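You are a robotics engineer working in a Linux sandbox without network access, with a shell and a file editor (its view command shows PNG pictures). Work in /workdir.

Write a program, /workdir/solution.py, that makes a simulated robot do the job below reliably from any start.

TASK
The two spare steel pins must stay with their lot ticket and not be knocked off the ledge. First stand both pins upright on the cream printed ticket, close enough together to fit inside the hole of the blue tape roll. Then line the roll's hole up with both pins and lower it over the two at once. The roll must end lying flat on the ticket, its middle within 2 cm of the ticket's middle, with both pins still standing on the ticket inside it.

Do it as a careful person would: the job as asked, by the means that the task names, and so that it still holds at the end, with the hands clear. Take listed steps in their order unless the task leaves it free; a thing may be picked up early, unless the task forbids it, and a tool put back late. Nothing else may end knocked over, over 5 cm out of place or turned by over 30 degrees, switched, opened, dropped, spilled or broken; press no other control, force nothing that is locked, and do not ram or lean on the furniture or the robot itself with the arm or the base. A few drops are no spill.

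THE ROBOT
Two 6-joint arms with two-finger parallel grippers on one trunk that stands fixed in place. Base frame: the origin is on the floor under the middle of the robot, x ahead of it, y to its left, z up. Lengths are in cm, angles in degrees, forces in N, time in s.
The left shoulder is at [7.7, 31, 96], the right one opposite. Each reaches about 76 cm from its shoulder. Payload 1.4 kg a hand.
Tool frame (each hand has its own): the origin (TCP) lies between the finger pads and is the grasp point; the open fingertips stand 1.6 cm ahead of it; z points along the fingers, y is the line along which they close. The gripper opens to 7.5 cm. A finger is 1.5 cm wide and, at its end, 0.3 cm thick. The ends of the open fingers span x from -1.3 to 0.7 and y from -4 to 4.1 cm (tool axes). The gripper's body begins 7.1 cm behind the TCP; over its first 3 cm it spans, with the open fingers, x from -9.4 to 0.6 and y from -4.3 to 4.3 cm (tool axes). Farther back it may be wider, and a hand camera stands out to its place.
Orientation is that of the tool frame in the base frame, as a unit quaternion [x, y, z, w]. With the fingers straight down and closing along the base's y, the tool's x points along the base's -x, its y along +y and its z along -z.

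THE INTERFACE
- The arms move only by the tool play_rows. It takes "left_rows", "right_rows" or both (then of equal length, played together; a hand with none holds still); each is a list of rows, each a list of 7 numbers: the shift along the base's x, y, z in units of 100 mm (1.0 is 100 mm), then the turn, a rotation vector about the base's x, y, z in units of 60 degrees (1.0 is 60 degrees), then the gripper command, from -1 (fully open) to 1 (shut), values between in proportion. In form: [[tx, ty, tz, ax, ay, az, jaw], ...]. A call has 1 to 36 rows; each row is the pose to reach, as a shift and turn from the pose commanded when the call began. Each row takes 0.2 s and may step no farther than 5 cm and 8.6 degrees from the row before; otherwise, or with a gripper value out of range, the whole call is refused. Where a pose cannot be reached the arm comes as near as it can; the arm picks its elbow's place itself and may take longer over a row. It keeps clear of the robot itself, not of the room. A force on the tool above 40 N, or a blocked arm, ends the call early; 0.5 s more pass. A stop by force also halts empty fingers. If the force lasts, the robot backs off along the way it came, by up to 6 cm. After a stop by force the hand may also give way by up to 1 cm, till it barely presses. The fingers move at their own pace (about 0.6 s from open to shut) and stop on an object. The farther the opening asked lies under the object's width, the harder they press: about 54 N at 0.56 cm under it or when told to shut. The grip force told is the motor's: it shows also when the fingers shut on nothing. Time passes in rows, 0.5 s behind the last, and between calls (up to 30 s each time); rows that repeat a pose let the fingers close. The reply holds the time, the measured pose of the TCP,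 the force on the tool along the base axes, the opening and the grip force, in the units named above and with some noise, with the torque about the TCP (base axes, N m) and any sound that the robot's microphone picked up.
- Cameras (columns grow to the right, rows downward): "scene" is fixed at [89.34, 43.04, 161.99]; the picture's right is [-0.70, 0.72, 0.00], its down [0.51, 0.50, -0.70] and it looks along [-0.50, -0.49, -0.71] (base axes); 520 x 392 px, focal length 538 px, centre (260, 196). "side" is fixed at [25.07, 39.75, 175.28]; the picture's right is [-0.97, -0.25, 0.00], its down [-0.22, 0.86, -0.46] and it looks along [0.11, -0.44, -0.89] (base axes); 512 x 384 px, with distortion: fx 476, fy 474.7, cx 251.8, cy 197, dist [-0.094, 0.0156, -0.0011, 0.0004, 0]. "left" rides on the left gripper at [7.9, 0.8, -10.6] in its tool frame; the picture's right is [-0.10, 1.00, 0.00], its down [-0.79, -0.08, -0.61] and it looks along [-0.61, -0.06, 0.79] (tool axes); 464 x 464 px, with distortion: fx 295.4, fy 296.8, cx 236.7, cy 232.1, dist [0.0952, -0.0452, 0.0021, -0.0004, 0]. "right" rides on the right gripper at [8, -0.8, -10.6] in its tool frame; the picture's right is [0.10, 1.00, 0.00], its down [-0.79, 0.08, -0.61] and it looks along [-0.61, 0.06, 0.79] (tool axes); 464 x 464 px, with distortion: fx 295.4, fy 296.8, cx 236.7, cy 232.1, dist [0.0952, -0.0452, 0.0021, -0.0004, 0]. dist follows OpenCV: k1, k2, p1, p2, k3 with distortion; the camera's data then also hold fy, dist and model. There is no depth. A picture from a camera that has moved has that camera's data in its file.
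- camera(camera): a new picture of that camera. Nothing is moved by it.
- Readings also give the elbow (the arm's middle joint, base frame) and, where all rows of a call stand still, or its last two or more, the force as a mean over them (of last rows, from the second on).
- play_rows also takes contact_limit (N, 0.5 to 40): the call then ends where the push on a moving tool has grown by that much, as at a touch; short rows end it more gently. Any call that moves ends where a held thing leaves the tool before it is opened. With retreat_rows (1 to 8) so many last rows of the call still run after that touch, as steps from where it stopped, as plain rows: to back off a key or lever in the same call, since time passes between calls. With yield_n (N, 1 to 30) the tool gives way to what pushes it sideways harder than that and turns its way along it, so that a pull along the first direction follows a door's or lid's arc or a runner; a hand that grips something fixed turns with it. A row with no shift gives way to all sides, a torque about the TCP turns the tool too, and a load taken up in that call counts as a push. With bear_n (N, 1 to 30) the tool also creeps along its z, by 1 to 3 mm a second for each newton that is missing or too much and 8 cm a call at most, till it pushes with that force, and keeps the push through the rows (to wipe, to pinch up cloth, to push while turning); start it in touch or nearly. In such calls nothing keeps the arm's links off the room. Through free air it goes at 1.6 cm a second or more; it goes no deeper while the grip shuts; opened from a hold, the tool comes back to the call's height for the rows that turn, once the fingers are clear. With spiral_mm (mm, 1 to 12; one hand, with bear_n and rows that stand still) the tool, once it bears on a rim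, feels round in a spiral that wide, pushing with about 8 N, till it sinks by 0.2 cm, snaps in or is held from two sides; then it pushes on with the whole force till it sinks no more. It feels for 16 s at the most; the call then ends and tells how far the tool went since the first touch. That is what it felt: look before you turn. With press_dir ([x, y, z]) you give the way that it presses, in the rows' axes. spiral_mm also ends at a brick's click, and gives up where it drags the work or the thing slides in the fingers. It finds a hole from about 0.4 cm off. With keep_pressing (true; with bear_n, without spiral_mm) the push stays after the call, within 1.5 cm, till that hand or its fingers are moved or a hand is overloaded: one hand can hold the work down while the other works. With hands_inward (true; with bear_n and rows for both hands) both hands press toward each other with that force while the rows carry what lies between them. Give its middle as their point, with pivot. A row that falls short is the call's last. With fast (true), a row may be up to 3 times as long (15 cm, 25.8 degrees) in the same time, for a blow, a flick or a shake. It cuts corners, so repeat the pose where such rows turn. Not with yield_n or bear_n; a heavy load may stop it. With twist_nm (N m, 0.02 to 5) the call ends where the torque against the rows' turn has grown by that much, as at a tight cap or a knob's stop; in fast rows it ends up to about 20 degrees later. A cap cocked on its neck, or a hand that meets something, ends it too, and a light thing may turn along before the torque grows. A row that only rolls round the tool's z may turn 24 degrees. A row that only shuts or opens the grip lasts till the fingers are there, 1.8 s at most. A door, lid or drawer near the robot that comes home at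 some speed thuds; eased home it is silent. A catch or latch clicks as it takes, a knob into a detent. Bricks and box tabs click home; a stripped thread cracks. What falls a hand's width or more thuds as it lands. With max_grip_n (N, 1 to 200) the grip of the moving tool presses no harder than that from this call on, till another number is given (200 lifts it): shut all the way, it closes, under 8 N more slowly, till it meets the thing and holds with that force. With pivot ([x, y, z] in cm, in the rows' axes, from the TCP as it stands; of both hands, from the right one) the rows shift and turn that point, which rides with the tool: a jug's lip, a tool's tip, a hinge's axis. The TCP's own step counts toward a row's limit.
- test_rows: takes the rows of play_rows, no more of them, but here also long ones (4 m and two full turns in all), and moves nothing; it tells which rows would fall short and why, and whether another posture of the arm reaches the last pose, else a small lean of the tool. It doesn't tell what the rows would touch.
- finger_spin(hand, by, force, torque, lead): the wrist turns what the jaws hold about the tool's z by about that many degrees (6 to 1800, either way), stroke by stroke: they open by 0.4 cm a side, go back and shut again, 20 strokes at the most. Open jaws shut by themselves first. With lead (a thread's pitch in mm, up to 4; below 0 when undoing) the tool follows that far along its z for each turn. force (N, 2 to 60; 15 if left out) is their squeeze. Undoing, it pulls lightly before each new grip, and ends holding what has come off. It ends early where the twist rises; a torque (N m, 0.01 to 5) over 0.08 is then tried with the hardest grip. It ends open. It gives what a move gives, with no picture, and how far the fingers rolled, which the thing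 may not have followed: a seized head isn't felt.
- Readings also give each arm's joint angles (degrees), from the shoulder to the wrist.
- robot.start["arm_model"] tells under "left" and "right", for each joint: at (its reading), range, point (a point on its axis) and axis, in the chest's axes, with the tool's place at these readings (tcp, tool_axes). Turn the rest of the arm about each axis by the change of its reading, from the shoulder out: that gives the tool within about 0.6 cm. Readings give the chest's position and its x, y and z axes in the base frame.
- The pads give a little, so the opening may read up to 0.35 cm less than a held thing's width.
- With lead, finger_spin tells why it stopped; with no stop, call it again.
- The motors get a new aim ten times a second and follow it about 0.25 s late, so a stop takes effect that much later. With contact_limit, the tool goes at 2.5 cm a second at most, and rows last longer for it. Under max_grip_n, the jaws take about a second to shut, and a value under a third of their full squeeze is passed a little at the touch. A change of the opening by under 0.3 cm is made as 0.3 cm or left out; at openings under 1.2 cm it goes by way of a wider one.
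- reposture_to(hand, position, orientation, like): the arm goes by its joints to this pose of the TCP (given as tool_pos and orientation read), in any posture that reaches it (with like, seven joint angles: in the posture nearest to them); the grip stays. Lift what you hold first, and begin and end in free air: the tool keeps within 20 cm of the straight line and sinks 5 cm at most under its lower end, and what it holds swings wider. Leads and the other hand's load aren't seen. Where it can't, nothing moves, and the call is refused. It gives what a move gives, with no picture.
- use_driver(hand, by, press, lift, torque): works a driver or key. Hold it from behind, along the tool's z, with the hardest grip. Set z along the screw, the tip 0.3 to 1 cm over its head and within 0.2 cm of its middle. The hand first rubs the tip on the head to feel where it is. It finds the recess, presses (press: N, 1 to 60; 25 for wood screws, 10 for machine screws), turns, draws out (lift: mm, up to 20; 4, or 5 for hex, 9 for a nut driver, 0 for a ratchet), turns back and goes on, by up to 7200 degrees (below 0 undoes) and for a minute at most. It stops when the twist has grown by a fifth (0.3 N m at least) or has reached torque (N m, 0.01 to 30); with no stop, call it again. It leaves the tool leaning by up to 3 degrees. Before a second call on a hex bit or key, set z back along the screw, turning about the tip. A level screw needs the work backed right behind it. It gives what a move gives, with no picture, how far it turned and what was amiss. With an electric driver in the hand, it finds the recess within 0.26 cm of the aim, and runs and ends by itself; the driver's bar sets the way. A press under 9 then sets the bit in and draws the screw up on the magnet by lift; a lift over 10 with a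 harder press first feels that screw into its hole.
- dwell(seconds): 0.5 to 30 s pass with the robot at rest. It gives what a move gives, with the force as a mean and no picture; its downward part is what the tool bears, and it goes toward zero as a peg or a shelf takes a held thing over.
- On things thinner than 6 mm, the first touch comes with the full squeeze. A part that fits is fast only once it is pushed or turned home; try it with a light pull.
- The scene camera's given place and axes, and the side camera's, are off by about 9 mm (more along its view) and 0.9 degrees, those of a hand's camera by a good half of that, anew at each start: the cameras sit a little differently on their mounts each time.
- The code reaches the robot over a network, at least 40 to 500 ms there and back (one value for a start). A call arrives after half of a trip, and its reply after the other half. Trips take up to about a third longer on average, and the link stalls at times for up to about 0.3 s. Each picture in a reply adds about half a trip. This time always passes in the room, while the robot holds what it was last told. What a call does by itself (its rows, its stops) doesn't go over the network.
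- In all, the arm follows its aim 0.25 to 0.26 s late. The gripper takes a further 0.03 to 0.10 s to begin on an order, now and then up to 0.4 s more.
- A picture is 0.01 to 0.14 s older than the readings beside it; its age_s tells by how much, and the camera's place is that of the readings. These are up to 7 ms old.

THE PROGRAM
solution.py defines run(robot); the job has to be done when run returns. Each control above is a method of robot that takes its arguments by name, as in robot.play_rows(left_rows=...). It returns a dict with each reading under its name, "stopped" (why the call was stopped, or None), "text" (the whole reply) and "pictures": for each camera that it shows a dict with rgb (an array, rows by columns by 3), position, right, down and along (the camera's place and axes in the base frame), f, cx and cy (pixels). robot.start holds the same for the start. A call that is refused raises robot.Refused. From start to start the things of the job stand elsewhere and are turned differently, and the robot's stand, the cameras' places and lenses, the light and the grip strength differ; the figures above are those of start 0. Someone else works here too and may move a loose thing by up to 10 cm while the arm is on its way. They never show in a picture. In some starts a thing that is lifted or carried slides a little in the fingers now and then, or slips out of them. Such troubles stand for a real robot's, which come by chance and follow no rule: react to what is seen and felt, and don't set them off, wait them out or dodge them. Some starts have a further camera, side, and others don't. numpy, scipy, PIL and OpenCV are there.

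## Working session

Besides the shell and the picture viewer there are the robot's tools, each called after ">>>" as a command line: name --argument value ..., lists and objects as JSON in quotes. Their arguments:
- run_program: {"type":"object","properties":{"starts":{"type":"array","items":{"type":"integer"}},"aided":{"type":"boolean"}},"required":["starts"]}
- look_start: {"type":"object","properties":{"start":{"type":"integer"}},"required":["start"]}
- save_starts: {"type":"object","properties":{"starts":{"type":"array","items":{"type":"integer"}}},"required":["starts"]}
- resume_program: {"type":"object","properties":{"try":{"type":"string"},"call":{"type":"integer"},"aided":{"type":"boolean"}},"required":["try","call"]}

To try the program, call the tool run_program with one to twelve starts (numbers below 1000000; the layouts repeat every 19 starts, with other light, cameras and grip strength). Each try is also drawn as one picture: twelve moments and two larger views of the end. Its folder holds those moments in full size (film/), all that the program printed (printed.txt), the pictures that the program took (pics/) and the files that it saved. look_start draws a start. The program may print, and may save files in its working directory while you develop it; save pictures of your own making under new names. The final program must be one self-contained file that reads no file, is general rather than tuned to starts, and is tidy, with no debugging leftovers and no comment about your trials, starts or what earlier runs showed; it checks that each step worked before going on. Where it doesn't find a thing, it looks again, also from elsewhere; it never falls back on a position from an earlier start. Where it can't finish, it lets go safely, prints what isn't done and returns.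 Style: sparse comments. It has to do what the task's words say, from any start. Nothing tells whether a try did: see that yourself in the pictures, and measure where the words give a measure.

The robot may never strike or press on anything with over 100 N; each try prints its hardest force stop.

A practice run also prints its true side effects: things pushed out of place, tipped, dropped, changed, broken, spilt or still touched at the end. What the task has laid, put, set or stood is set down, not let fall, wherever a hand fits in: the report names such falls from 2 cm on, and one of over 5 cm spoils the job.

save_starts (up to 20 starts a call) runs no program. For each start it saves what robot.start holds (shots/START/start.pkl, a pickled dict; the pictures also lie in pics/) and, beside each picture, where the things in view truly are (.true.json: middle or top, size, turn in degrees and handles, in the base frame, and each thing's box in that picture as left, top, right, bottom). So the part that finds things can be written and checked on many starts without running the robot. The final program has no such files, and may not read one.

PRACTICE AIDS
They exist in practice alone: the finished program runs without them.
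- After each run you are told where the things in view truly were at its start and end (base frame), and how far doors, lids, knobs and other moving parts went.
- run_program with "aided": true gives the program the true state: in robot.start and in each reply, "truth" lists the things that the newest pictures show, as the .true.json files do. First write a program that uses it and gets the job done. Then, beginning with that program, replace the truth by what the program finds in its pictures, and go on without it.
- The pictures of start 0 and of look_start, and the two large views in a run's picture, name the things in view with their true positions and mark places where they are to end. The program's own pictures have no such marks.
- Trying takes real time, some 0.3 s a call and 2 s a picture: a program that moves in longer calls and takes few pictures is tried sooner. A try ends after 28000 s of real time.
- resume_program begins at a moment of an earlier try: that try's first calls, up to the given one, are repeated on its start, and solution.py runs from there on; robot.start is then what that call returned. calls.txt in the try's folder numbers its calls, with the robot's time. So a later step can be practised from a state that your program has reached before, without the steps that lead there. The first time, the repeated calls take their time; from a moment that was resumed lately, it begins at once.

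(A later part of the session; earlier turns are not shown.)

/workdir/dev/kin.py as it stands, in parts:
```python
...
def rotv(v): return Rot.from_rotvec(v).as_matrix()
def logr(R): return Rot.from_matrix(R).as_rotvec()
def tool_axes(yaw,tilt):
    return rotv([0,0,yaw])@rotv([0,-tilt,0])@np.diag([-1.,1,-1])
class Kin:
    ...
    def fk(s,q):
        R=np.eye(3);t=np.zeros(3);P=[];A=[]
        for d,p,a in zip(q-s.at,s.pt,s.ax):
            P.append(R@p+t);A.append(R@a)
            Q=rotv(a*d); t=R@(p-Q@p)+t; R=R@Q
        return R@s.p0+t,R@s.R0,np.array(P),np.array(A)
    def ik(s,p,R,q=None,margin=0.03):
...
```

View /workdir/runs/002_start0/film.png

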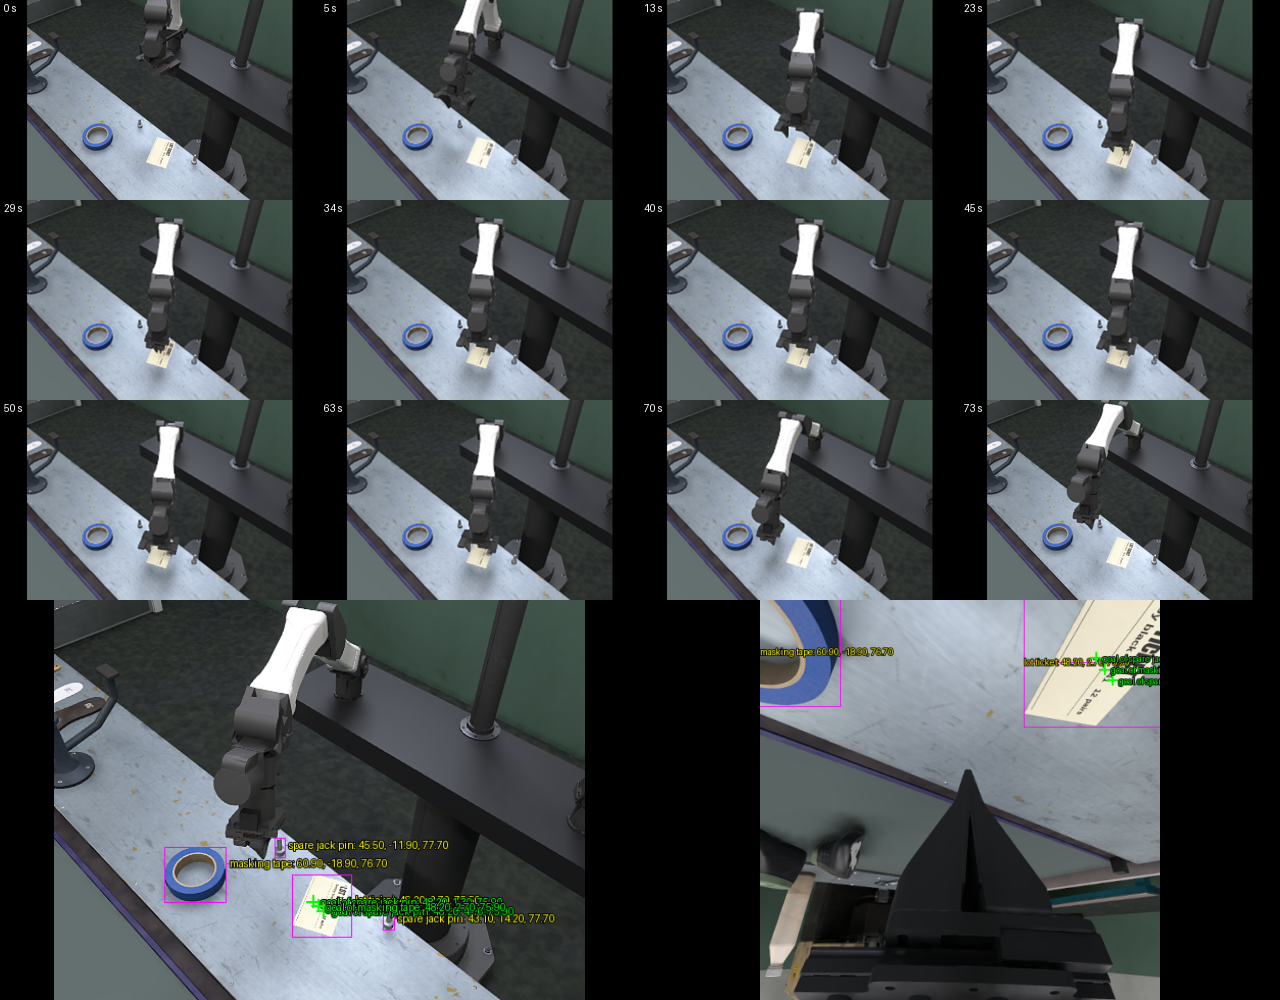

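```bash
cd /workdir; cat > dev/an1.py <<'E'
import sys;sys.path.insert(0,'dev')
from kin import *
import pickle
np.set_printoptions(precision=2,suppress=True,linewidth=200)
log=pickle.load(open('runs/002_start0/log.pkl','rb'))
s=log[0][2];k=Kin(s,'right')
def pose(r): return np.array(r['right_tool_pos']),Rot.from_quat(r['right_orientation']).as_matrix()
cp,cR=pose(s);qc=k.at.copy();qp=qc
from PIL import Image
ims=[]
for name,kw,r in log[1:]:
    if name=='camera': ims.append(Image.fromarray(r['pictures']['right']['rgb']))
    if name!='play_rows':continue
    row=np.array(kw['right_rows'][-1]);cp=cp+row[:3]*10;cR=rotv(np.radians(row[3:6]*60))@cR
    qn,e=k.ik(cp,cR,qc)
    q=np.radians(r['right_joint angles'])[k.use]
    x,X,_,_=k.fk(q)
    qm,_=k.ik(*pose(r),q)
    print('dcmd',np.degrees(qn-qc),'err',np.degrees(qm-qn),'fkerr',x-pose(r)[0])
    qc=qn
S=Image.new('RGB',(464*4,464*4))
for i,im in enumerate(ims):S.paste(im,((i%4)*464,(i//4)*464))
S.save('view/a.png')
print(list(log[2][2]))
E
python3 dev/an1.py
```

```text
dcmd [ -7.77   6.45  10.04 -41.29   0.26 -32.53] err [ 0.15 -0.38 -0.37  0.13  0.37  0.44] fkerr [ 0.02 -0.02  0.03]
dcmd [ 0.    2.83  5.42 -8.25 -0.   -0.01] err [ 0.17 -0.84 -0.42  0.59  0.27  0.46] fkerr [ 0.04 -0.    0.  ]
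dcmd [-0.    2.85  3.14 -5.99 -0.   -0.  ] err [ 0.26 -0.67 -0.66  0.71  0.42  0.54] fkerr [ 0.05 -0.03  0.05]
dcmd [ 0.   -2.85 -3.14  5.99  0.    0.  ] err [0.12 1.04 0.1  0.01 0.21 0.41] fkerr [ 0.01 -0.04 -0.05]
dcmd [ 13.2   30.29 -56.53  26.25   0.93   1.99] err [-0.19 -0.62  0.21 -0.29  0.07 -0.04] fkerr [ 0.01 -0.01 -0.05]
dcmd [-0.    0.29  8.55 -8.84 -0.   -0.  ] err [-0.18 -0.73  0.39 -0.17 -0.   -0.01] fkerr [-0.   -0.05 -0.  ]
dcmd [ 0.    2.16  5.08 -7.24  0.    0.  ] err [-0.11 -0.83 -0.15  0.11  0.03  0.02] fkerr [-0.   -0.01  0.02]
dcmd [0. 0. 0. 0. 0. 0.] err [-0.11 -0.41 -0.36  0.43  0.13  0.18] fkerr [-0.02  0.01  0.  ]
dcmd [0. 0. 0. 0. 0. 0.] err [-0.09 -0.41 -0.34  0.41  0.14  0.19] fkerr [0.03 0.03 0.02]
dcmd [0. 0. 0. 0. 0. 0.] err [-0.1  -0.42 -0.3   0.37  0.13  0.19] fkerr [ 0.01  0.02 -0.06]
dcmd [0. 0. 0. 0. 0. 0.] err [-0.09 -0.39 -0.32  0.37  0.14  0.19] fkerr [ 0.01  0.01 -0.05]
dcmd [0. 0. 0. 0. 0. 0.] err [-0.09 -0.38 -0.3   0.34  0.14  0.19] fkerr [ 0.01  0.01 -0.03]
dcmd [0. 0. 0. 0. 0. 0.] err [-0.06 -0.33 -0.35  0.32  0.12  0.08] fkerr [ 0.01 -0.02 -0.01]
dcmd [-0.07  0.26 -0.5   0.24 -0.03 -0.06] err [ 0.01 -0.46 -0.12  0.22  0.15  0.14] fkerr [ 0.01 -0.03  0.02]
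dcmd [-0.07  0.25 -0.48  0.23 -0.03 -0.06] err [-0.   -0.59  0.15 -0.07  0.1   0.25] fkerr [-0.06 -0.01 -0.02]
dcmd [-0.07  0.25 -0.49  0.23 -0.03 -0.06] err [-0.02 -0.55 -0.01  0.06  0.07  0.14] fkerr [ 0.   -0.02 -0.04]
dcmd [-0.13  0.51 -0.98  0.47 -0.06 -0.12] err [ 0.05 -0.9   0.63 -0.34  0.13  0.19] fkerr [ 0.03 -0.03 -0.  ]
dcmd [-0.33  1.29 -2.5   1.2  -0.14 -0.3 ] err [ 0.25 -0.58  0.02  0.    0.3   0.24] fkerr [-0.01 -0.01 -0.04]
dcmd [ 0.13 -0.49  0.93 -0.44  0.06  0.12] err [ 0.13 -0.14 -0.56  0.28  0.32  0.12] fkerr [-0.   -0.    0.03]
dcmd [ 0.2  -0.8   1.55 -0.75  0.08  0.18] err [-0.01  0.37  0.05  0.13  0.16 -0.02] fkerr [ 0.07 -0.04  0.02]
dcmd [ 0.33 -1.28  2.47 -1.19  0.14  0.3 ] err [-0.13  1.24 -0.35  0.37  0.05 -0.33] fkerr [-0.04 -0.01 -0.05]
dcmd [ 0.17  0.4  -0.77  0.36  0.07  0.16] err [-0.25  0.84  0.4   0.03 -0.   -0.44] fkerr [ 0.03 -0.02 -0.01]
dcmd [ 0.17  0.39 -0.76  0.37  0.07  0.16] err [-0.34  0.53  0.76 -0.06 -0.17 -0.61] fkerr [ 0.06  0.01 -0.01]
dcmd [ 0.34  0.79 -1.54  0.74  0.14  0.31] err [-0.18 -0.29  0.92 -0.64 -0.14 -0.43] fkerr [-0.01  0.01  0.  ]
dcmd [-0.34 -0.79  1.53 -0.73 -0.14 -0.31] err [-0.05  0.47  0.05 -0.06 -0.13 -0.26] fkerr [ 0.   -0.01 -0.04]
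dcmd [-0.34 -0.78  1.51 -0.73 -0.14 -0.31] err [0.16 0.86 0.18 0.05 0.01 0.07] fkerr [-0.02  0.01 -0.07]
dcmd [-0.   -0.14 -0.2   0.33 -0.   -0.  ] err [ 0.14  1.03  0.28 -0.12 -0.03  0.06] fkerr [-0.    0.03  0.06]
dcmd [-0.   -0.14 -0.2   0.34 -0.   -0.  ] err [ 0.13  1.1   0.39 -0.29 -0.04  0.05] fkerr [-0.01  0.04 -0.04]
dcmd [-0.   -0.27 -0.41  0.68 -0.   -0.  ] err [ 0.08  1.23  0.35 -0.26 -0.09  0.05] fkerr [ 0.02 -0.02 -0.05]
dcmd [-0.   -0.45 -0.77  1.21 -0.   -0.  ] err [ 0.1   1.06  0.5  -0.37 -0.05  0.02] fkerr [ 0.02 -0.03 -0.03]
dcmd [ 0.    0.32  0.54 -0.85  0.    0.  ] err [0.12 0.66 0.1  0.22 0.04 0.03] fkerr [ 0.04 -0.01  0.01]
dcmd [ 0.    0.64  1.09 -1.73  0.    0.  ] err [ 0.16  0.08 -0.49  0.27  0.09  0.08] fkerr [-0.02  0.03  0.01]
dcmd [-0.   -2.63 -8.73 11.35 -0.   -0.  ] err [ 0.05  0.71  0.83 -0.45 -0.    0.08] fkerr [ 0.06 -0.07  0.  ]
dcmd [-11.79  -2.62  18.74 -15.79  -4.97 -10.7 ] err [ 0.22  1.13 -1.08  0.97  0.23  0.53] fkerr [ 0.01 -0.04 -0.02]
dcmd [-0.    4.87  2.75 -7.61 -0.   -0.  ] err [ 0.15 -3.79 -3.04  7.38  0.02  0.37] fkerr [-0.02  0.    0.  ]
dcmd [-0.   -8.07 -8.47 16.54 -0.   -0.  ] err [-0.04 -0.08 -7.8   8.95  0.06 -0.04] fkerr [ 0.01  0.01 -0.05]
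['stopped', 'text', 'taken', 'truth', 'pictures']
```

View /workdir/view/a.png

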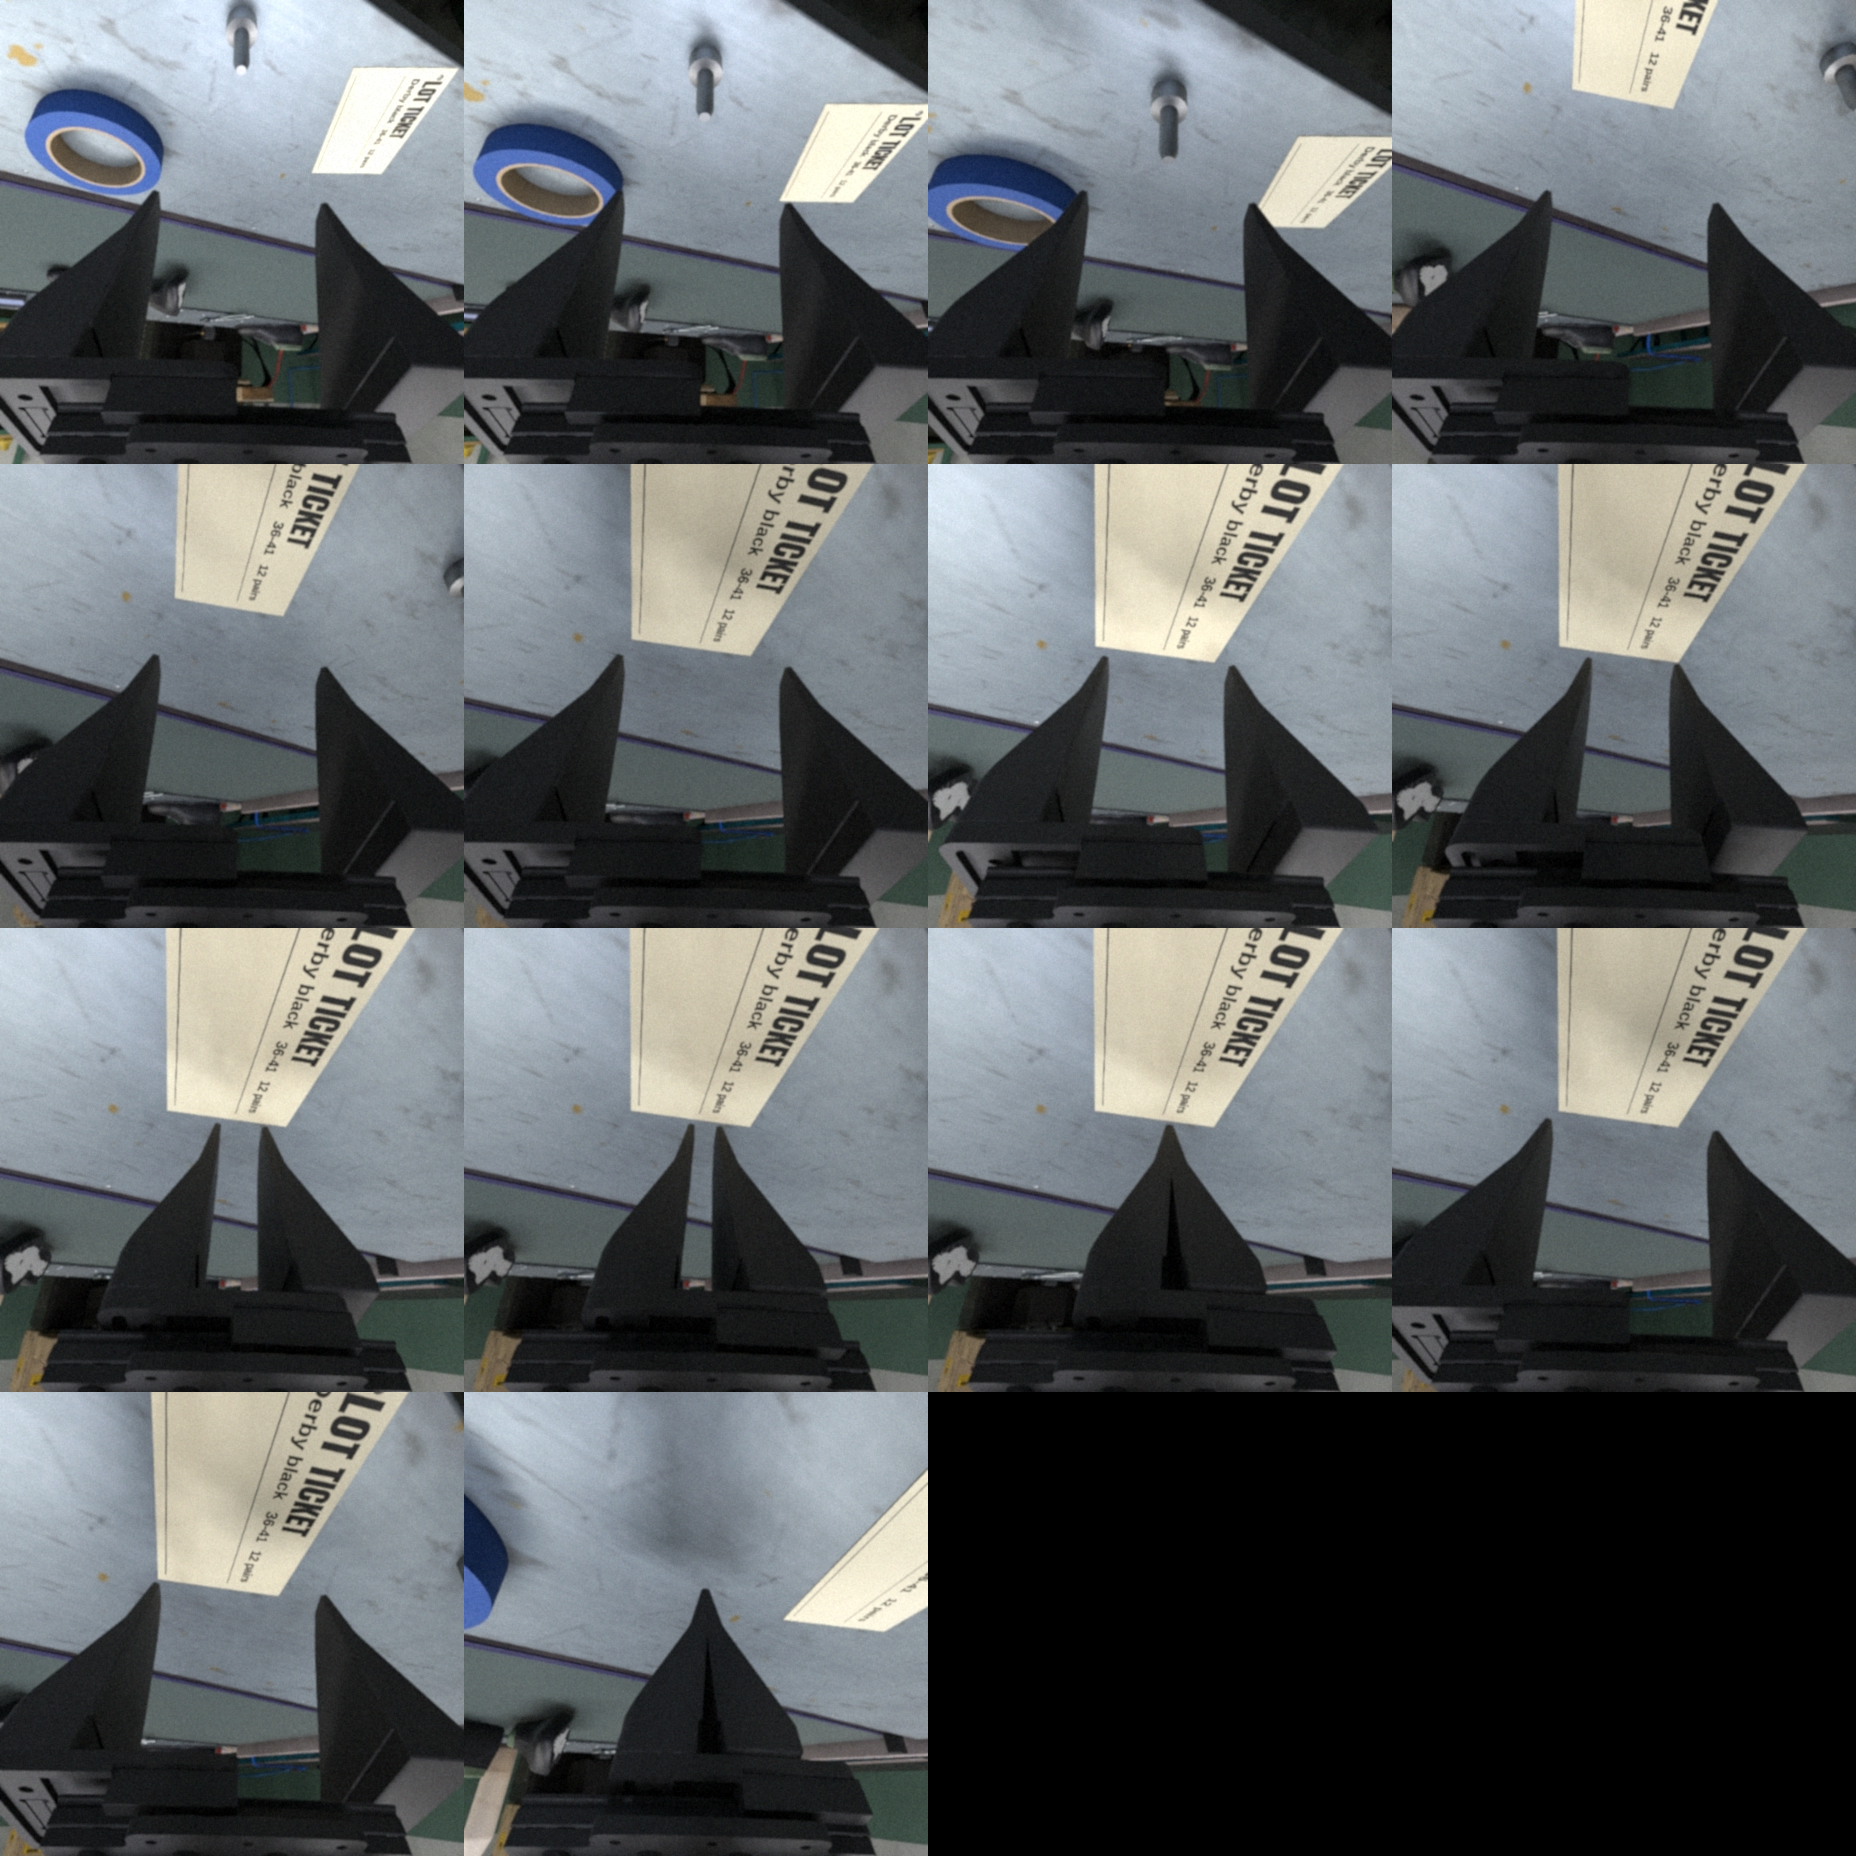

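```bash
cd /workdir; cat > dev/exp2.py <<'E'
def pose(r,side): return np.array(r[side+'_tool_pos']),Rot.from_quat(r[side+'_orientation']).as_matrix()
class A:
    def __init__(s,robot,side):
        s.robot=robot;s.side=side;s.r=robot.start;s.jaw=-1
        s.cp,s.cR=pose(s.r,side); s.k=Kin(robot.start,side); s.q=s.k.at.copy()
    def play(s,poses,tag):
        rows=[[*((p-s.cp)/10),*(np.degrees(logr(R@s.cR.T))/60),s.jaw] for p,R in poses]
        s.r=s.robot.play_rows(**{s.side+'_rows':[list(map(float,x)) for x in rows]})
        s.cp,s.cR=poses[-1]
        x,X=pose(s.r,s.side)
        qn,_=s.k.ik(s.cp,s.cR,s.q); qm,_=s.k.ik(x,X,np.radians(s.r[s.side+'_joint angles'])[s.k.use])
        print(tag,s.side[0],'t %.1f'%s.r['time_s'],'dq',np.degrees(qn-s.q),'eq',np.degrees(qm-qn),'err',x-s.cp,s.r['stopped'] or '')
        s.q=qn
    def line(s,p0,R0,p,R,speed):
        d=np.array(p)-p0; w=logr(R@R0.T)
        n=int(np.ceil(max(np.linalg.norm(d)/speed/.2*1.5,np.degrees(np.linalg.norm(w))/5,1)))
        t=np.arange(1,n+1)/n; t=t*t*(3-2*t)
        return [(p0+d*u,rotv(w*u)@R0) for u in t]
    def go(s,p,R,speed=12,hold=1,tag='go'):
        L=s.line(s.cp,s.cR,p,R,speed); s.play(L+[L[-1]]*hold,tag)
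def run(robot):
    np.set_printoptions(precision=2,suppress=True,linewidth=200,floatmode='fixed',sign=' ')
    rng=np.random.default_rng(1)
    for side,sg in [('right',-1),('left',1)]:
        a=A(robot,side)
        for r in [42,55]:
            yaw=-sg*np.radians(15)
            R=tool_axes(yaw,np.radians(25)); p=np.array([6+r*np.cos(yaw),sg*30+r*np.sin(yaw),85])
            a.go(p+[0,0,6],R,tag='far')
            for sp in [12,4,2]:
                a.go(p+[0,0,3],R,tag='up  ')
                a.go(p,R,speed=sp,tag='dn%2d'%sp)
                a.go(p,R,hold=0,tag='hold')
            a.go(p,R,hold=6,tag='hold')
            for k in range(4):
                a.go(p+[0,0,3],R,tag='up  ')
                for z in [1.5,1,.5,0]: a.go(p+[0,0,z],R,speed=3,tag='step')
                if k==0:break
            for k in range(4):
                a.go(p+rng.normal(size=3)*[2,2,1]+[0,0,1],R,tag='rand')
                L=a.line(a.cp,a.cR,p,R,8)
                q,_=a.k.ik(p,R,a.q)
                amp=np.radians([.4,1.4,1.2,1.2,.6,.8])
                for i in range(12):
                    L.append(a.k.fk(q+amp*(1-i/12)*(-1)**(i//(1+k//2)))[:2])
                a.play(L+[(p,R)],'dith')
        a.go(np.array([35,sg*35,97.]),tool_axes(0,.2))
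E
cat dev/kin.py dev/exp2.py > solution.py
```

```text
(no output)
```

>>> run_program --starts '[0,1]'

```text
start 0: the program ran to its end; ended at 220 s after 98 calls; force stops 0; side effects: none; picture: runs/003_start0/film.png
truly, at the start (base frame, cm): spare jack pin middle [43.1, 14.2, 77.7], turned 0.0 degrees; lot ticket middle [48.2, 2.7, 75.5], turned 26.0 degrees; spare jack pin middle [45.5, -11.9, 77.7], turned 63.0 degrees; masking tape middle [60.9, -18.9, 76.7], turned 70.0 degrees
truly, at the end (base frame, cm): spare jack pin middle [43.1, 14.2, 77.7], turned 0.0 degrees; lot ticket middle [48.2, 2.7, 75.5], turned 26.0 degrees; spare jack pin middle [45.5, -11.9, 77.7], turned 63.0 degrees; masking tape middle [61.3, -12.6, 76.7], turned 72.0 degrees
-0.23  0.38 -0.33 -0.05 -0.01] err [-0.01 -0.07  0.04] 
dn 4 l t 174.3 dq [ 0.00  0.42  6.05 -6.46  0.00  0.00] eq [-0.03 -0.56 -0.56  0.34 -0.14 -0.10] err [ 0.20 -0.05  0.79] 
hold l t 175.4 dq [ 0.00  0.00  0.00  0.00  0.00  0.00] eq [-0.03 -0.56 -0.54  0.32 -0.14 -0.10] err [ 0.20 -0.05  0.78] 
up   l t 176.9 dq [-0.00 -0.42 -6.05  6.46 -0.00 -0.00] eq [-0.00 -0.23  1.47 -0.81 -0.15 -0.02] err [-0.24  0.03 -0.50] 
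dn 2 l t 180.4 dq [ 0.00  0.42  6.05 -6.46  0.00  0.00] eq [-0.02 -0.42 -0.70  0.48 -0.14 -0.07] err [ 0.18 -0.06  0.72] 
hold l t 181.5 dq [ 0.00  0.00  0.00  0.00  0.00  0.00] eq [-0.02 -0.45 -0.62  0.43 -0.14 -0.07] err [ 0.17 -0.06  0.71] 
hold l t 183.8 dq [ 0.00  0.00  0.00  0.00  0.00  0.00] eq [-0.02 -0.48 -0.53  0.36 -0.14 -0.06] err [ 0.16 -0.06  0.69] 
up   l t 185.4 dq [-0.00 -0.42 -6.05  6.46 -0.00 -0.00] eq [-0.05 -0.16  1.42 -1.08 -0.14 -0.09] err [-0.11  0.05 -0.51] 
step l t 187.3 dq [ 0.00  0.08  3.26 -3.34  0.00  0.00] eq [ 0.05 -0.20 -0.20  0.24 -0.06 -0.01] err [ 0.00 -0.06  0.27] 
step l t 188.8 dq [ 0.00  0.08  0.98 -1.06  0.00  0.00] eq [ 0.01 -0.25 -0.42  0.36 -0.03  0.06] err [ 0.06 -0.04  0.42] 
step l t 190.3 dq [-0.00  0.12  0.92 -1.04 -0.00 -0.00] eq [-0.07 -0.43 -0.24  0.23 -0.17  0.01] err [ 0.08 -0.00  0.50] 
step l t 192.0 dq [-0.00  0.15  0.87 -1.01 -0.00 -0.00] eq [-0.07 -0.55 -0.32  0.22 -0.16 -0.11] err [ 0.15 -0.01  0.66] 
rand l t 193.7 dq [ 3.81 -0.37 -1.97  2.38  1.61  3.45] eq [-0.21 -0.17  0.48 -0.30 -0.47 -0.40] err [-0.03  0.11 -0.08] 
dith l t 198.0 dq [-3.81  0.37  1.98 -2.40 -1.61 -3.45] eq [ 0.07  0.17 -0.52  0.07  0.05 -0.14] err [ 0.15 -0.08  0.12] 
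rand l t 199.5 dq [ 2.51  3.17 -6.69  3.53  1.06  2.28] eq [-0.24 -1.12  0.92 -0.86 -0.46 -0.60] err [ 0.20  0.09  0.64] 
dith l t 203.7 dq [-2.51 -3.17  6.69 -3.53 -1.06 -2.28] eq [-0.07  0.45  0.14 -0.05 -0.08 -0.10] err [-0.12  0.09 -0.49] 
rand l t 205.2 dq [ 2.04  1.14 -4.19  3.06  0.86  1.85] eq [-0.15 -0.48  0.28 -0.34 -0.22 -0.31] err [ 0.13  0.07  0.33] 
dith l t 209.1 dq [-2.04 -1.13  4.17 -3.05 -0.86 -1.85] eq [ 0.01  0.27  0.10 -0.20 -0.09  0.08] err [-0.03 -0.03 -0.28] 
rand l t 210.4 dq [-0.13  0.39 -1.85  1.46 -0.05 -0.12] eq [ 0.09 -0.03  0.76 -0.29  0.00  0.04] err [-0.24 -0.03 -0.35] 
dith l t 214.1 dq [ 0.13 -0.40  1.87 -1.45  0.05  0.12] eq [ 0.06  0.21  0.40 -0.30  0.03  0.12] err [-0.12 -0.02 -0.38] 
go l t 219.4 dq [-24.48 -51.49  48.11  17.06  -1.87  -9.29] eq [ 0.17  0.52 -0.40 -0.30  0.24  0.15] err [ 0.31  0.02 -0.07]

start 1: the program ran to its end; ended at 194 s after 98 calls; force stops 0; side effects: none; picture: runs/003_start1/film.png
truly, at the start (base frame, cm): spare jack pin middle [41.1, 31.1, 77.7], turned 89.0 degrees; lot ticket middle [52.9, 25.7, 75.5], turned -165.0 degrees; spare jack pin middle [49.1, -3.9, 77.7], turned -19.0 degrees; masking tape middle [57.3, -19.9, 76.7], turned -48.0 degrees
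truly, at the end (base frame, cm): spare jack pin middle [41.1, 31.1, 77.7], turned 89.0 degrees; lot ticket middle [52.9, 25.7, 75.5], turned -165.0 degrees; spare jack pin middle [49.1, -3.9, 77.7], turned -19.0 degrees; masking tape middle [57.3, -19.9, 76.7], turned -48.0 degrees
-0.26  0.83 -0.61  0.04  0.03] err [-0.05  0.04 -0.15] 
dn 4 l t 153.7 dq [-0.00  0.43  6.02 -6.45 -0.00 -0.00] eq [ 0.10 -0.85  0.00  0.08  0.06  0.11] err [ 0.09 -0.11  0.78] 
hold l t 154.5 dq [ 0.00  0.00  0.00  0.00  0.00  0.00] eq [ 0.10 -0.88  0.08  0.04  0.06  0.11] err [ 0.08 -0.11  0.77] 
up   l t 155.8 dq [ 0.00 -0.43 -6.02  6.45  0.00  0.00] eq [ 0.04 -0.36  1.76 -1.21  0.03  0.08] err [-0.18  0.02 -0.50] 
dn 2 l t 159.1 dq [-0.00  0.43  6.02 -6.45 -0.00 -0.00] eq [ 0.04 -0.88  0.06  0.19  0.02  0.08] err [ 0.04 -0.05  0.76] 
hold l t 159.9 dq [ 0.00  0.00  0.00  0.00  0.00  0.00] eq [ 0.04 -0.88  0.06  0.19  0.02  0.07] err [ 0.04 -0.05  0.76] 
hold l t 162.0 dq [ 0.00  0.00  0.00  0.00  0.00  0.00] eq [ 0.04 -0.87  0.09  0.15  0.02  0.07] err [ 0.04 -0.05  0.74] 
up   l t 163.2 dq [ 0.00 -0.43 -6.02  6.45  0.00  0.00] eq [ 0.03 -0.21  1.24 -0.84  0.03  0.08] err [-0.14  0.01 -0.39] 
step l t 164.9 dq [-0.00  0.08  3.25 -3.33 -0.00 -0.00] eq [ 0.06 -0.41  0.18 -0.05  0.10  0.07] err [ 0.00 -0.03  0.29] 
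step l t 166.2 dq [-0.00  0.09  0.98 -1.06 -0.00 -0.00] eq [ 0.07 -0.58  0.30 -0.12  0.14  0.19] err [ 0.00 -0.04  0.39] 
step l t 167.4 dq [ 0.00  0.12  0.92 -1.04  0.00  0.00] eq [ 0.05 -0.83  0.59 -0.40  0.05  0.19] err [ 0.03 -0.05  0.49] 
step l t 168.7 dq [ 0.00  0.15  0.87 -1.01  0.00  0.00] eq [ 0.01 -0.78 -0.28  0.30  0.05  0.15] err [ 0.13 -0.04  0.84] 
rand l t 170.2 dq [ 3.81 -0.37 -1.96  2.38  1.61  3.45] eq [-0.19 -0.39  1.12 -0.70 -0.32 -0.30] err [-0.10  0.15 -0.18] 
dith l t 174.2 dq [-3.81  0.37  1.98 -2.39 -1.61 -3.45] eq [ 0.08  0.23 -0.45  0.53 -0.04 -0.21] err [-0.08 -0.05 -0.02] 
rand l t 175.5 dq [ 2.51  3.17 -6.67  3.53  1.06  2.28] eq [-0.20 -0.54 -0.10  0.20 -0.39 -0.43] err [ 0.09  0.09  0.54] 
dith l t 179.5 dq [-2.51 -3.17  6.67 -3.52 -1.06 -2.28] eq [-0.06 -0.39  1.22 -0.76 -0.16 -0.21] err [-0.16  0.08 -0.22] 
rand l t 180.7 dq [ 2.04  1.13 -4.17  3.05  0.86  1.85] eq [-0.14 -1.28  1.95 -1.27 -0.46 -0.37] err [-0.09  0.05  0.26] 
dith l t 184.4 dq [-2.04 -1.13  4.16 -3.05 -0.86 -1.85] eq [ 0.02  0.02  0.71 -0.65  0.15  0.04] err [-0.06  0.04 -0.34] 
rand l t 185.5 dq [-0.13  0.39 -1.85  1.45 -0.05 -0.12] eq [ 0.09 -0.21  1.78 -1.01  0.15  0.24] err [-0.36  0.03 -0.66] 
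dith l t 188.9 dq [ 0.13 -0.40  1.86 -1.45  0.05  0.12] eq [ 0.06  0.60 -0.23  0.06 -0.01  0.01] err [-0.06 -0.04 -0.43] 
go l t 194.0 dq [-24.47 -51.49  48.12  17.06  -1.87  -9.28] eq [ 0.38  0.61 -0.23 -0.34  0.32  0.35] err [ 0.27 -0.09 -0.19]
```

```bash
cd /workdir; sed -n 1,49p runs/003_start1/printed.txt | sed 's/ t [0-9.]* dq.*eq/ eq/' 
```

```text
far r eq [ 0.30 -0.70 -0.11  0.30  0.42  0.60] err [-0.05  0.14  0.51] 
up   r eq [ 0.22 -0.77 -0.13  0.39  0.38  0.52] err [-0.01  0.09  0.56] 
dn12 r eq [ 0.18 -0.59 -0.44  0.42  0.38  0.48] err [ 0.18  0.11  0.59] 
hold r eq [ 0.18 -0.59 -0.44  0.42  0.38  0.48] err [ 0.18  0.11  0.59] 
up   r eq [ 0.21  0.58  0.94 -0.46  0.50  0.42] err [-0.43 -0.07 -0.84] 
dn 4 r eq [ 0.16 -0.45 -0.60  0.55  0.36  0.47] err [ 0.20  0.11  0.56] 
hold r eq [ 0.17 -0.47 -0.58  0.54  0.36  0.47] err [ 0.19  0.11  0.56] 
up   r eq [ 0.23  0.71  0.63 -0.28  0.50  0.43] err [-0.35 -0.04 -0.79] 
dn 2 r eq [ 0.13 -0.63 -0.33  0.35  0.36  0.43] err [ 0.16  0.07  0.57] 
hold r eq [ 0.13 -0.64 -0.29  0.32  0.36  0.44] err [ 0.15  0.07  0.56] 
hold r eq [ 0.17 -0.56 -0.40  0.47  0.47  0.45] err [ 0.14  0.06  0.54] 
up   r eq [ 0.12  0.47  0.85 -0.28  0.35  0.36] err [-0.43 -0.10 -0.74] 
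step r eq [ 0.19 -0.55 -0.51  0.57  0.34  0.38] err [ 0.13  0.11  0.59] 
step r eq [ 0.12 -0.43 -0.65  0.57  0.31  0.32] err [ 0.20  0.08  0.57] 
step r eq [ 0.14 -0.45 -0.42  0.37  0.32  0.34] err [ 0.16  0.08  0.49] 
step r eq [ 0.15 -0.57 -0.45  0.40  0.34  0.34] err [ 0.19  0.09  0.58] 
rand r eq [-0.11 -0.53  0.60 -0.35 -0.05  0.07] err [-0.09 -0.09  0.11] 
dith r eq [ 0.11  0.22  0.42  0.02 -0.02  0.07] err [-0.32  0.01 -0.36] 
rand r eq [-0.27  0.87 -0.72  0.01 -0.24 -0.28] err [ 0.31 -0.04 -0.22] 
dith r eq [ 0.11 -0.02  0.11  0.20 -0.11 -0.05] err [-0.17  0.07 -0.06] 
rand r eq [ 0.01  0.65 -0.24 -0.37 -0.26 -0.23] err [ 0.16  0.12 -0.28] 
dith r eq [-0.09  0.12 -0.01  0.06 -0.02 -0.03] err [-0.03 -0.07 -0.09] 
rand r eq [ 0.09  0.32  0.19  0.04  0.12  0.13] err [-0.19 -0.01 -0.33] 
dith r eq [ 0.15  0.15 -0.01  0.27 -0.09  0.11] err [-0.17  0.10 -0.13] 
far r eq [-0.02  0.19 -1.37  0.66 -0.02  0.02] err [ 0.17  0.03  0.50] 
up   r eq [-0.01  1.78 -1.48  1.30 -0.07 -0.01] err [-0.21 -0.05 -0.98] 
dn12 r eq [ 0.11  1.31 -0.85  0.67  0.04  0.07] err [-0.18  0.05 -0.82] 
hold r eq [ 0.07  1.10 -0.26  0.29  0.02  0.03] err [-0.24  0.00 -0.91] 
up   r eq [ 0.04  1.22 -0.47  0.17  0.04  0.00] err [-0.07  0.01 -0.89] 
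dn 4 r eq [-0.02  0.96 -1.82  1.19 -0.03 -0.06] err [ 0.14  0.02 -0.02] 
hold r eq [-0.02  0.96 -1.81  1.17 -0.03 -0.06] err [ 0.14  0.02 -0.03] 
up   r eq [-0.02  1.21 -0.04 -0.03 -0.02 -0.05] err [-0.15 -0.06 -1.09] 
dn 2 r eq [ 0.09  0.96 -1.09  0.91  0.07  0.02] err [-0.09  0.04 -0.39] 
hold r eq [ 0.09  0.93 -1.03  0.89  0.07  0.03] err [-0.10  0.04 -0.39] 
hold r eq [ 0.09  0.93 -1.03  0.89  0.07  0.03] err [-0.10  0.04 -0.39] 
up   r eq [-0.01  1.09  0.04  0.00  0.01  0.07] err [-0.18 -0.06 -1.03] 
step r eq [ 0.05  1.21 -1.24  1.06  0.03  0.01] err [-0.12  0.01 -0.55] 
step r eq [ 0.02  1.01 -1.33  0.98  0.05 -0.05] err [-0.01 -0.01 -0.31] 
step r eq [ 0.02  0.97 -0.81  0.87  0.01 -0.02] err [-0.18 -0.04 -0.54] 
step r eq [ 0.05  0.71 -0.97  0.92  0.07 -0.01] err [-0.09  0.00 -0.23] 
rand r eq [-0.06  1.23 -0.92  0.94 -0.05 -0.08] err [-0.16 -0.09 -0.71] 
dith r eq [ 0.04  0.03  0.08 -0.04  0.05  0.08] err [-0.04  0.02 -0.07] 
rand r eq [ 0.20 -0.97  0.63 -0.41  0.15  0.43] err [ 0.03  0.20  0.61] 
dith r eq [ 0.05  0.76 -0.47  0.47 -0.06  0.01] err [-0.15  0.02 -0.50] 
rand r eq [ 0.06  1.19 -0.68  0.63  0.02  0.02] err [-0.16  0.01 -0.76] 
dith r eq [ 0.06  0.24 -0.03 -0.15 -0.08  0.01] err [ 0.00  0.08 -0.19] 
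rand r eq [-0.28 -0.17  0.53 -0.32 -0.36 -0.38] err [-0.00 -0.20 -0.10] 
dith r eq [ 0.12  0.03  0.71 -0.29  0.15  0.15] err [-0.23  0.02 -0.38] 
go r eq [-0.18  0.76 -0.28 -0.27  0.01 -0.07] err [ 0.23 -0.14 -0.24] 
```

```bash
cd /workdir; cat > dev/an2.py <<'E'
import re,numpy as np
np.set_printoptions(precision=2,suppress=True,linewidth=200)
for run in ['003_start0','003_start1']:
  for side in 'rl':
    D=[];Eq=[]
    for l in open(f'runs/{run}/printed.txt'):
        if f' {side} t ' not in l or l.startswith('dith'): continue
        v=[np.array(x.split(),float) for x in re.findall(r'\[(.*?)\]',l)]
        D.append(v[0]);Eq.append(v[1])
    D=np.array(D);Eq=np.array(Eq)
    out=[]
    for j in range(6):
        m=abs(D[:,j])>(1.5 if j in(1,2,3) else .9)
        A=np.c_[np.ones(m.sum()),-np.sign(D[m,j])]
        c=np.linalg.lstsq(A,Eq[m,j],rcond=None)[0]
        out.append('b%5.2f d%5.2f s%4.2f'%(*c,np.std(A@c-Eq[m,j])))
    print(run,side,' | '.join(out))
E
python3 dev/an2.py
```

```text
003_start0 r b-0.03 d 0.19 s0.08 | b 0.15 d 0.71 s0.17 | b-0.05 d 0.41 s0.45 | b 0.12 d 0.42 s0.32 | b-0.03 d 0.20 s0.00 | b 0.01 d 0.41 s0.09
003_start0 l b-0.02 d 0.19 s0.03 | b 0.10 d 0.79 s0.32 | b 0.19 d 0.58 s0.51 | b-0.08 d 0.44 s0.32 | b-0.10 d 0.30 s0.07 | b-0.08 d 0.29 s0.11
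003_start1 r b-0.05 d 0.11 s0.17 | b 0.12 d 0.68 s0.30 | b-0.26 d 0.49 s0.56 | b 0.28 d 0.43 s0.31 | b-0.15 d 0.16 s0.05 | b 0.03 d 0.23 s0.24
003_start1 l b 0.02 d 0.26 s0.10 | b-0.05 d 0.69 s0.28 | b 0.50 d 0.63 s0.47 | b-0.29 d 0.40 s0.30 | b-0.02 d 0.31 s0.04 | b-0.09 d 0.35 s0.12
```

```bash
cd /workdir; cat > dev/arm.py <<'E'
import numpy as np
from scipy.spatial.transform import Rotation as Rot
def rotv(v): return Rot.from_rotvec(v).as_matrix()
def logr(R): return Rot.from_matrix(R).as_rotvec()
def tool_axes(yaw,tilt):
    return rotv([0,0,yaw])@rotv([0,-tilt,0])@np.diag([-1.,1,-1])
LAG=np.radians([.19,.70,.5,.4,.25,.32])
class Arm:
    def __init__(s,robot,side):
        s.robot=robot;s.side=side;start=robot.start
        m=start['arm_model'][side]
        s.use=[i for i,a in enumerate(m['axis']) if np.linalg.norm(a)>.5]
        C=np.array(start['chest axes']).T; c=np.array(start['chest position'])
        s.at=np.radians(m['at'])[s.use]; s.lim=np.radians(m['range'])[s.use]
        s.pt=np.array(m['point'])[s.use]@C.T+c
        s.ax=np.array(m['axis'])[s.use]@C.T; s.ax/=np.linalg.norm(s.ax,axis=1)[:,None]
        s.p0=C@m['tcp']+c; s.R0=Rot.from_matrix(C@np.array(m['tool_axes']).T).as_matrix()
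        s.read(start); s.cp,s.cR=s.p,s.R; s.s=np.zeros(6); s.jaw=-1.; s.sigma=np.radians(.3)
    def read(s,r):
        s.r=r;s.p=np.array(r[s.side+'_tool_pos']);s.R=Rot.from_quat(r[s.side+'_orientation']).as_matrix()
        s.q=np.radians(r[s.side+'_joint angles'])[s.use]; s.width=r[s.side+'_width']
    def fk(s,q):
        R=np.eye(3);t=np.zeros(3);P=[];A=[]
        for Q,p,a in zip(Rot.from_rotvec(s.ax*(q-s.at)[:,None]).as_matrix(),s.pt,s.ax):
            P.append(R@p+t);A.append(R@a)
            t=R@(p-Q@p)+t; R=R@Q
        x=R@s.p0+t;A=np.array(A)
        return x,R@s.R0,np.vstack([np.cross(A,x-np.array(P)).T,20*A.T])
    def ik(s,p,R,q,margin=0.02):
        for i in range(60):
            x,X,J=s.fk(q)
            e=np.r_[p-x,20*logr(R@X.T)]
            if np.linalg.norm(e)<.003:break
            d=J.T@np.linalg.solve(J@J.T+.3*np.eye(6),e)
            d*=min(1,.4/np.abs(d).max())
            q=np.clip(q+d,s.lim[:,0]+margin,s.lim[:,1]-margin)
        return q,np.linalg.norm(e),J
    def move(s,p,R,speed=12,hold=1,ff=1.,**kw):
        d=np.array(p)-s.p; w=logr(R@s.R.T)
        n=int(np.clip(np.ceil(max(np.linalg.norm(d)/speed/.2*1.5,np.degrees(np.linalg.norm(w))/4)),2,34))
        t=np.arange(1,n+1)/n; t=t*t*(3-2*t)
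        q,_,J=s.ik(s.p,s.R,s.q)
        bias=np.r_[s.cp-s.p,20*logr(s.cR@s.R.T)]-ff*J@(LAG*s.s)
        rows=[];st=s.s.copy()
        for u in t:
            x,X=s.p+d*u,rotv(w*u)@s.R
            qn,_,J=s.ik(x,X,q); dq=qn-q;q=qn
            st+=(np.sign(dq)-st)*(1-np.exp(-abs(dq)/s.sigma))
            o=bias*np.exp(-np.linalg.norm(d)*u/15)+ff*J@(LAG*st)
            x,X=x+o[:3],rotv(o[3:]/20)@X
            rows.append([float(v) for v in [*((x-s.cp)/10),*(np.degrees(logr(X@s.cR.T))/60),s.jaw]])
        s.read(s.robot.play_rows(**{s.side+'_rows':rows+rows[-1:]*hold},**kw))
        s.cp,s.cR,s.s=x,X,st
        if s.r['stopped']: s.cp,s.cR=s.p,s.R;print(s.r['stopped'])
        return s.p-p
    def settle(s,p,R,tol=.12,tries=4,**kw):
        for i in range(tries):
            if np.linalg.norm(s.p-p)<tol:break
            s.move(p,R,**kw)
        return s.p-p
    def grip(s,width,**kw):
        s.jaw=float(np.clip(1-width/3.75,-1,1))
        s.read(s.robot.play_rows(**{s.side+'_rows':[[0,0,0,0,0,0,s.jaw]]*2},**kw))
E
cat > dev/exp3.py <<'E'
def run(robot):
    np.set_printoptions(precision=2,suppress=True,linewidth=200,floatmode='fixed',sign=' ')
    a=Arm(robot,'right')
    for ff,sig in [(0,.3),(.6,.3),(1,.15),(1,.4),(1,1.)]:
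        rng=np.random.default_rng(1); a.sigma=np.radians(sig)
        for r in [44,55]:
            yaw=np.radians(15)
            R=tool_axes(yaw,np.radians(25)); p=np.array([6+r*np.cos(yaw),-30+r*np.sin(yaw),85])
            e0=a.move(p+[0,0,4],R,ff=ff)
            e1=a.move(p,R,ff=ff)
            E=[]
            for k in range(6):
                t=p+rng.normal(size=3)*[.6,.6,.3]
                E.append([a.move(t,R,ff=ff,speed=4) for i in range(3)])
            E=np.array(E)
            print(ff,sig,r,e0,e1,*np.sqrt((E**2).mean(0)),'zmin %.2f'%E[...,2].min())
E
cat dev/arm.py dev/exp3.py > solution.py
```

```text
(no output)
```

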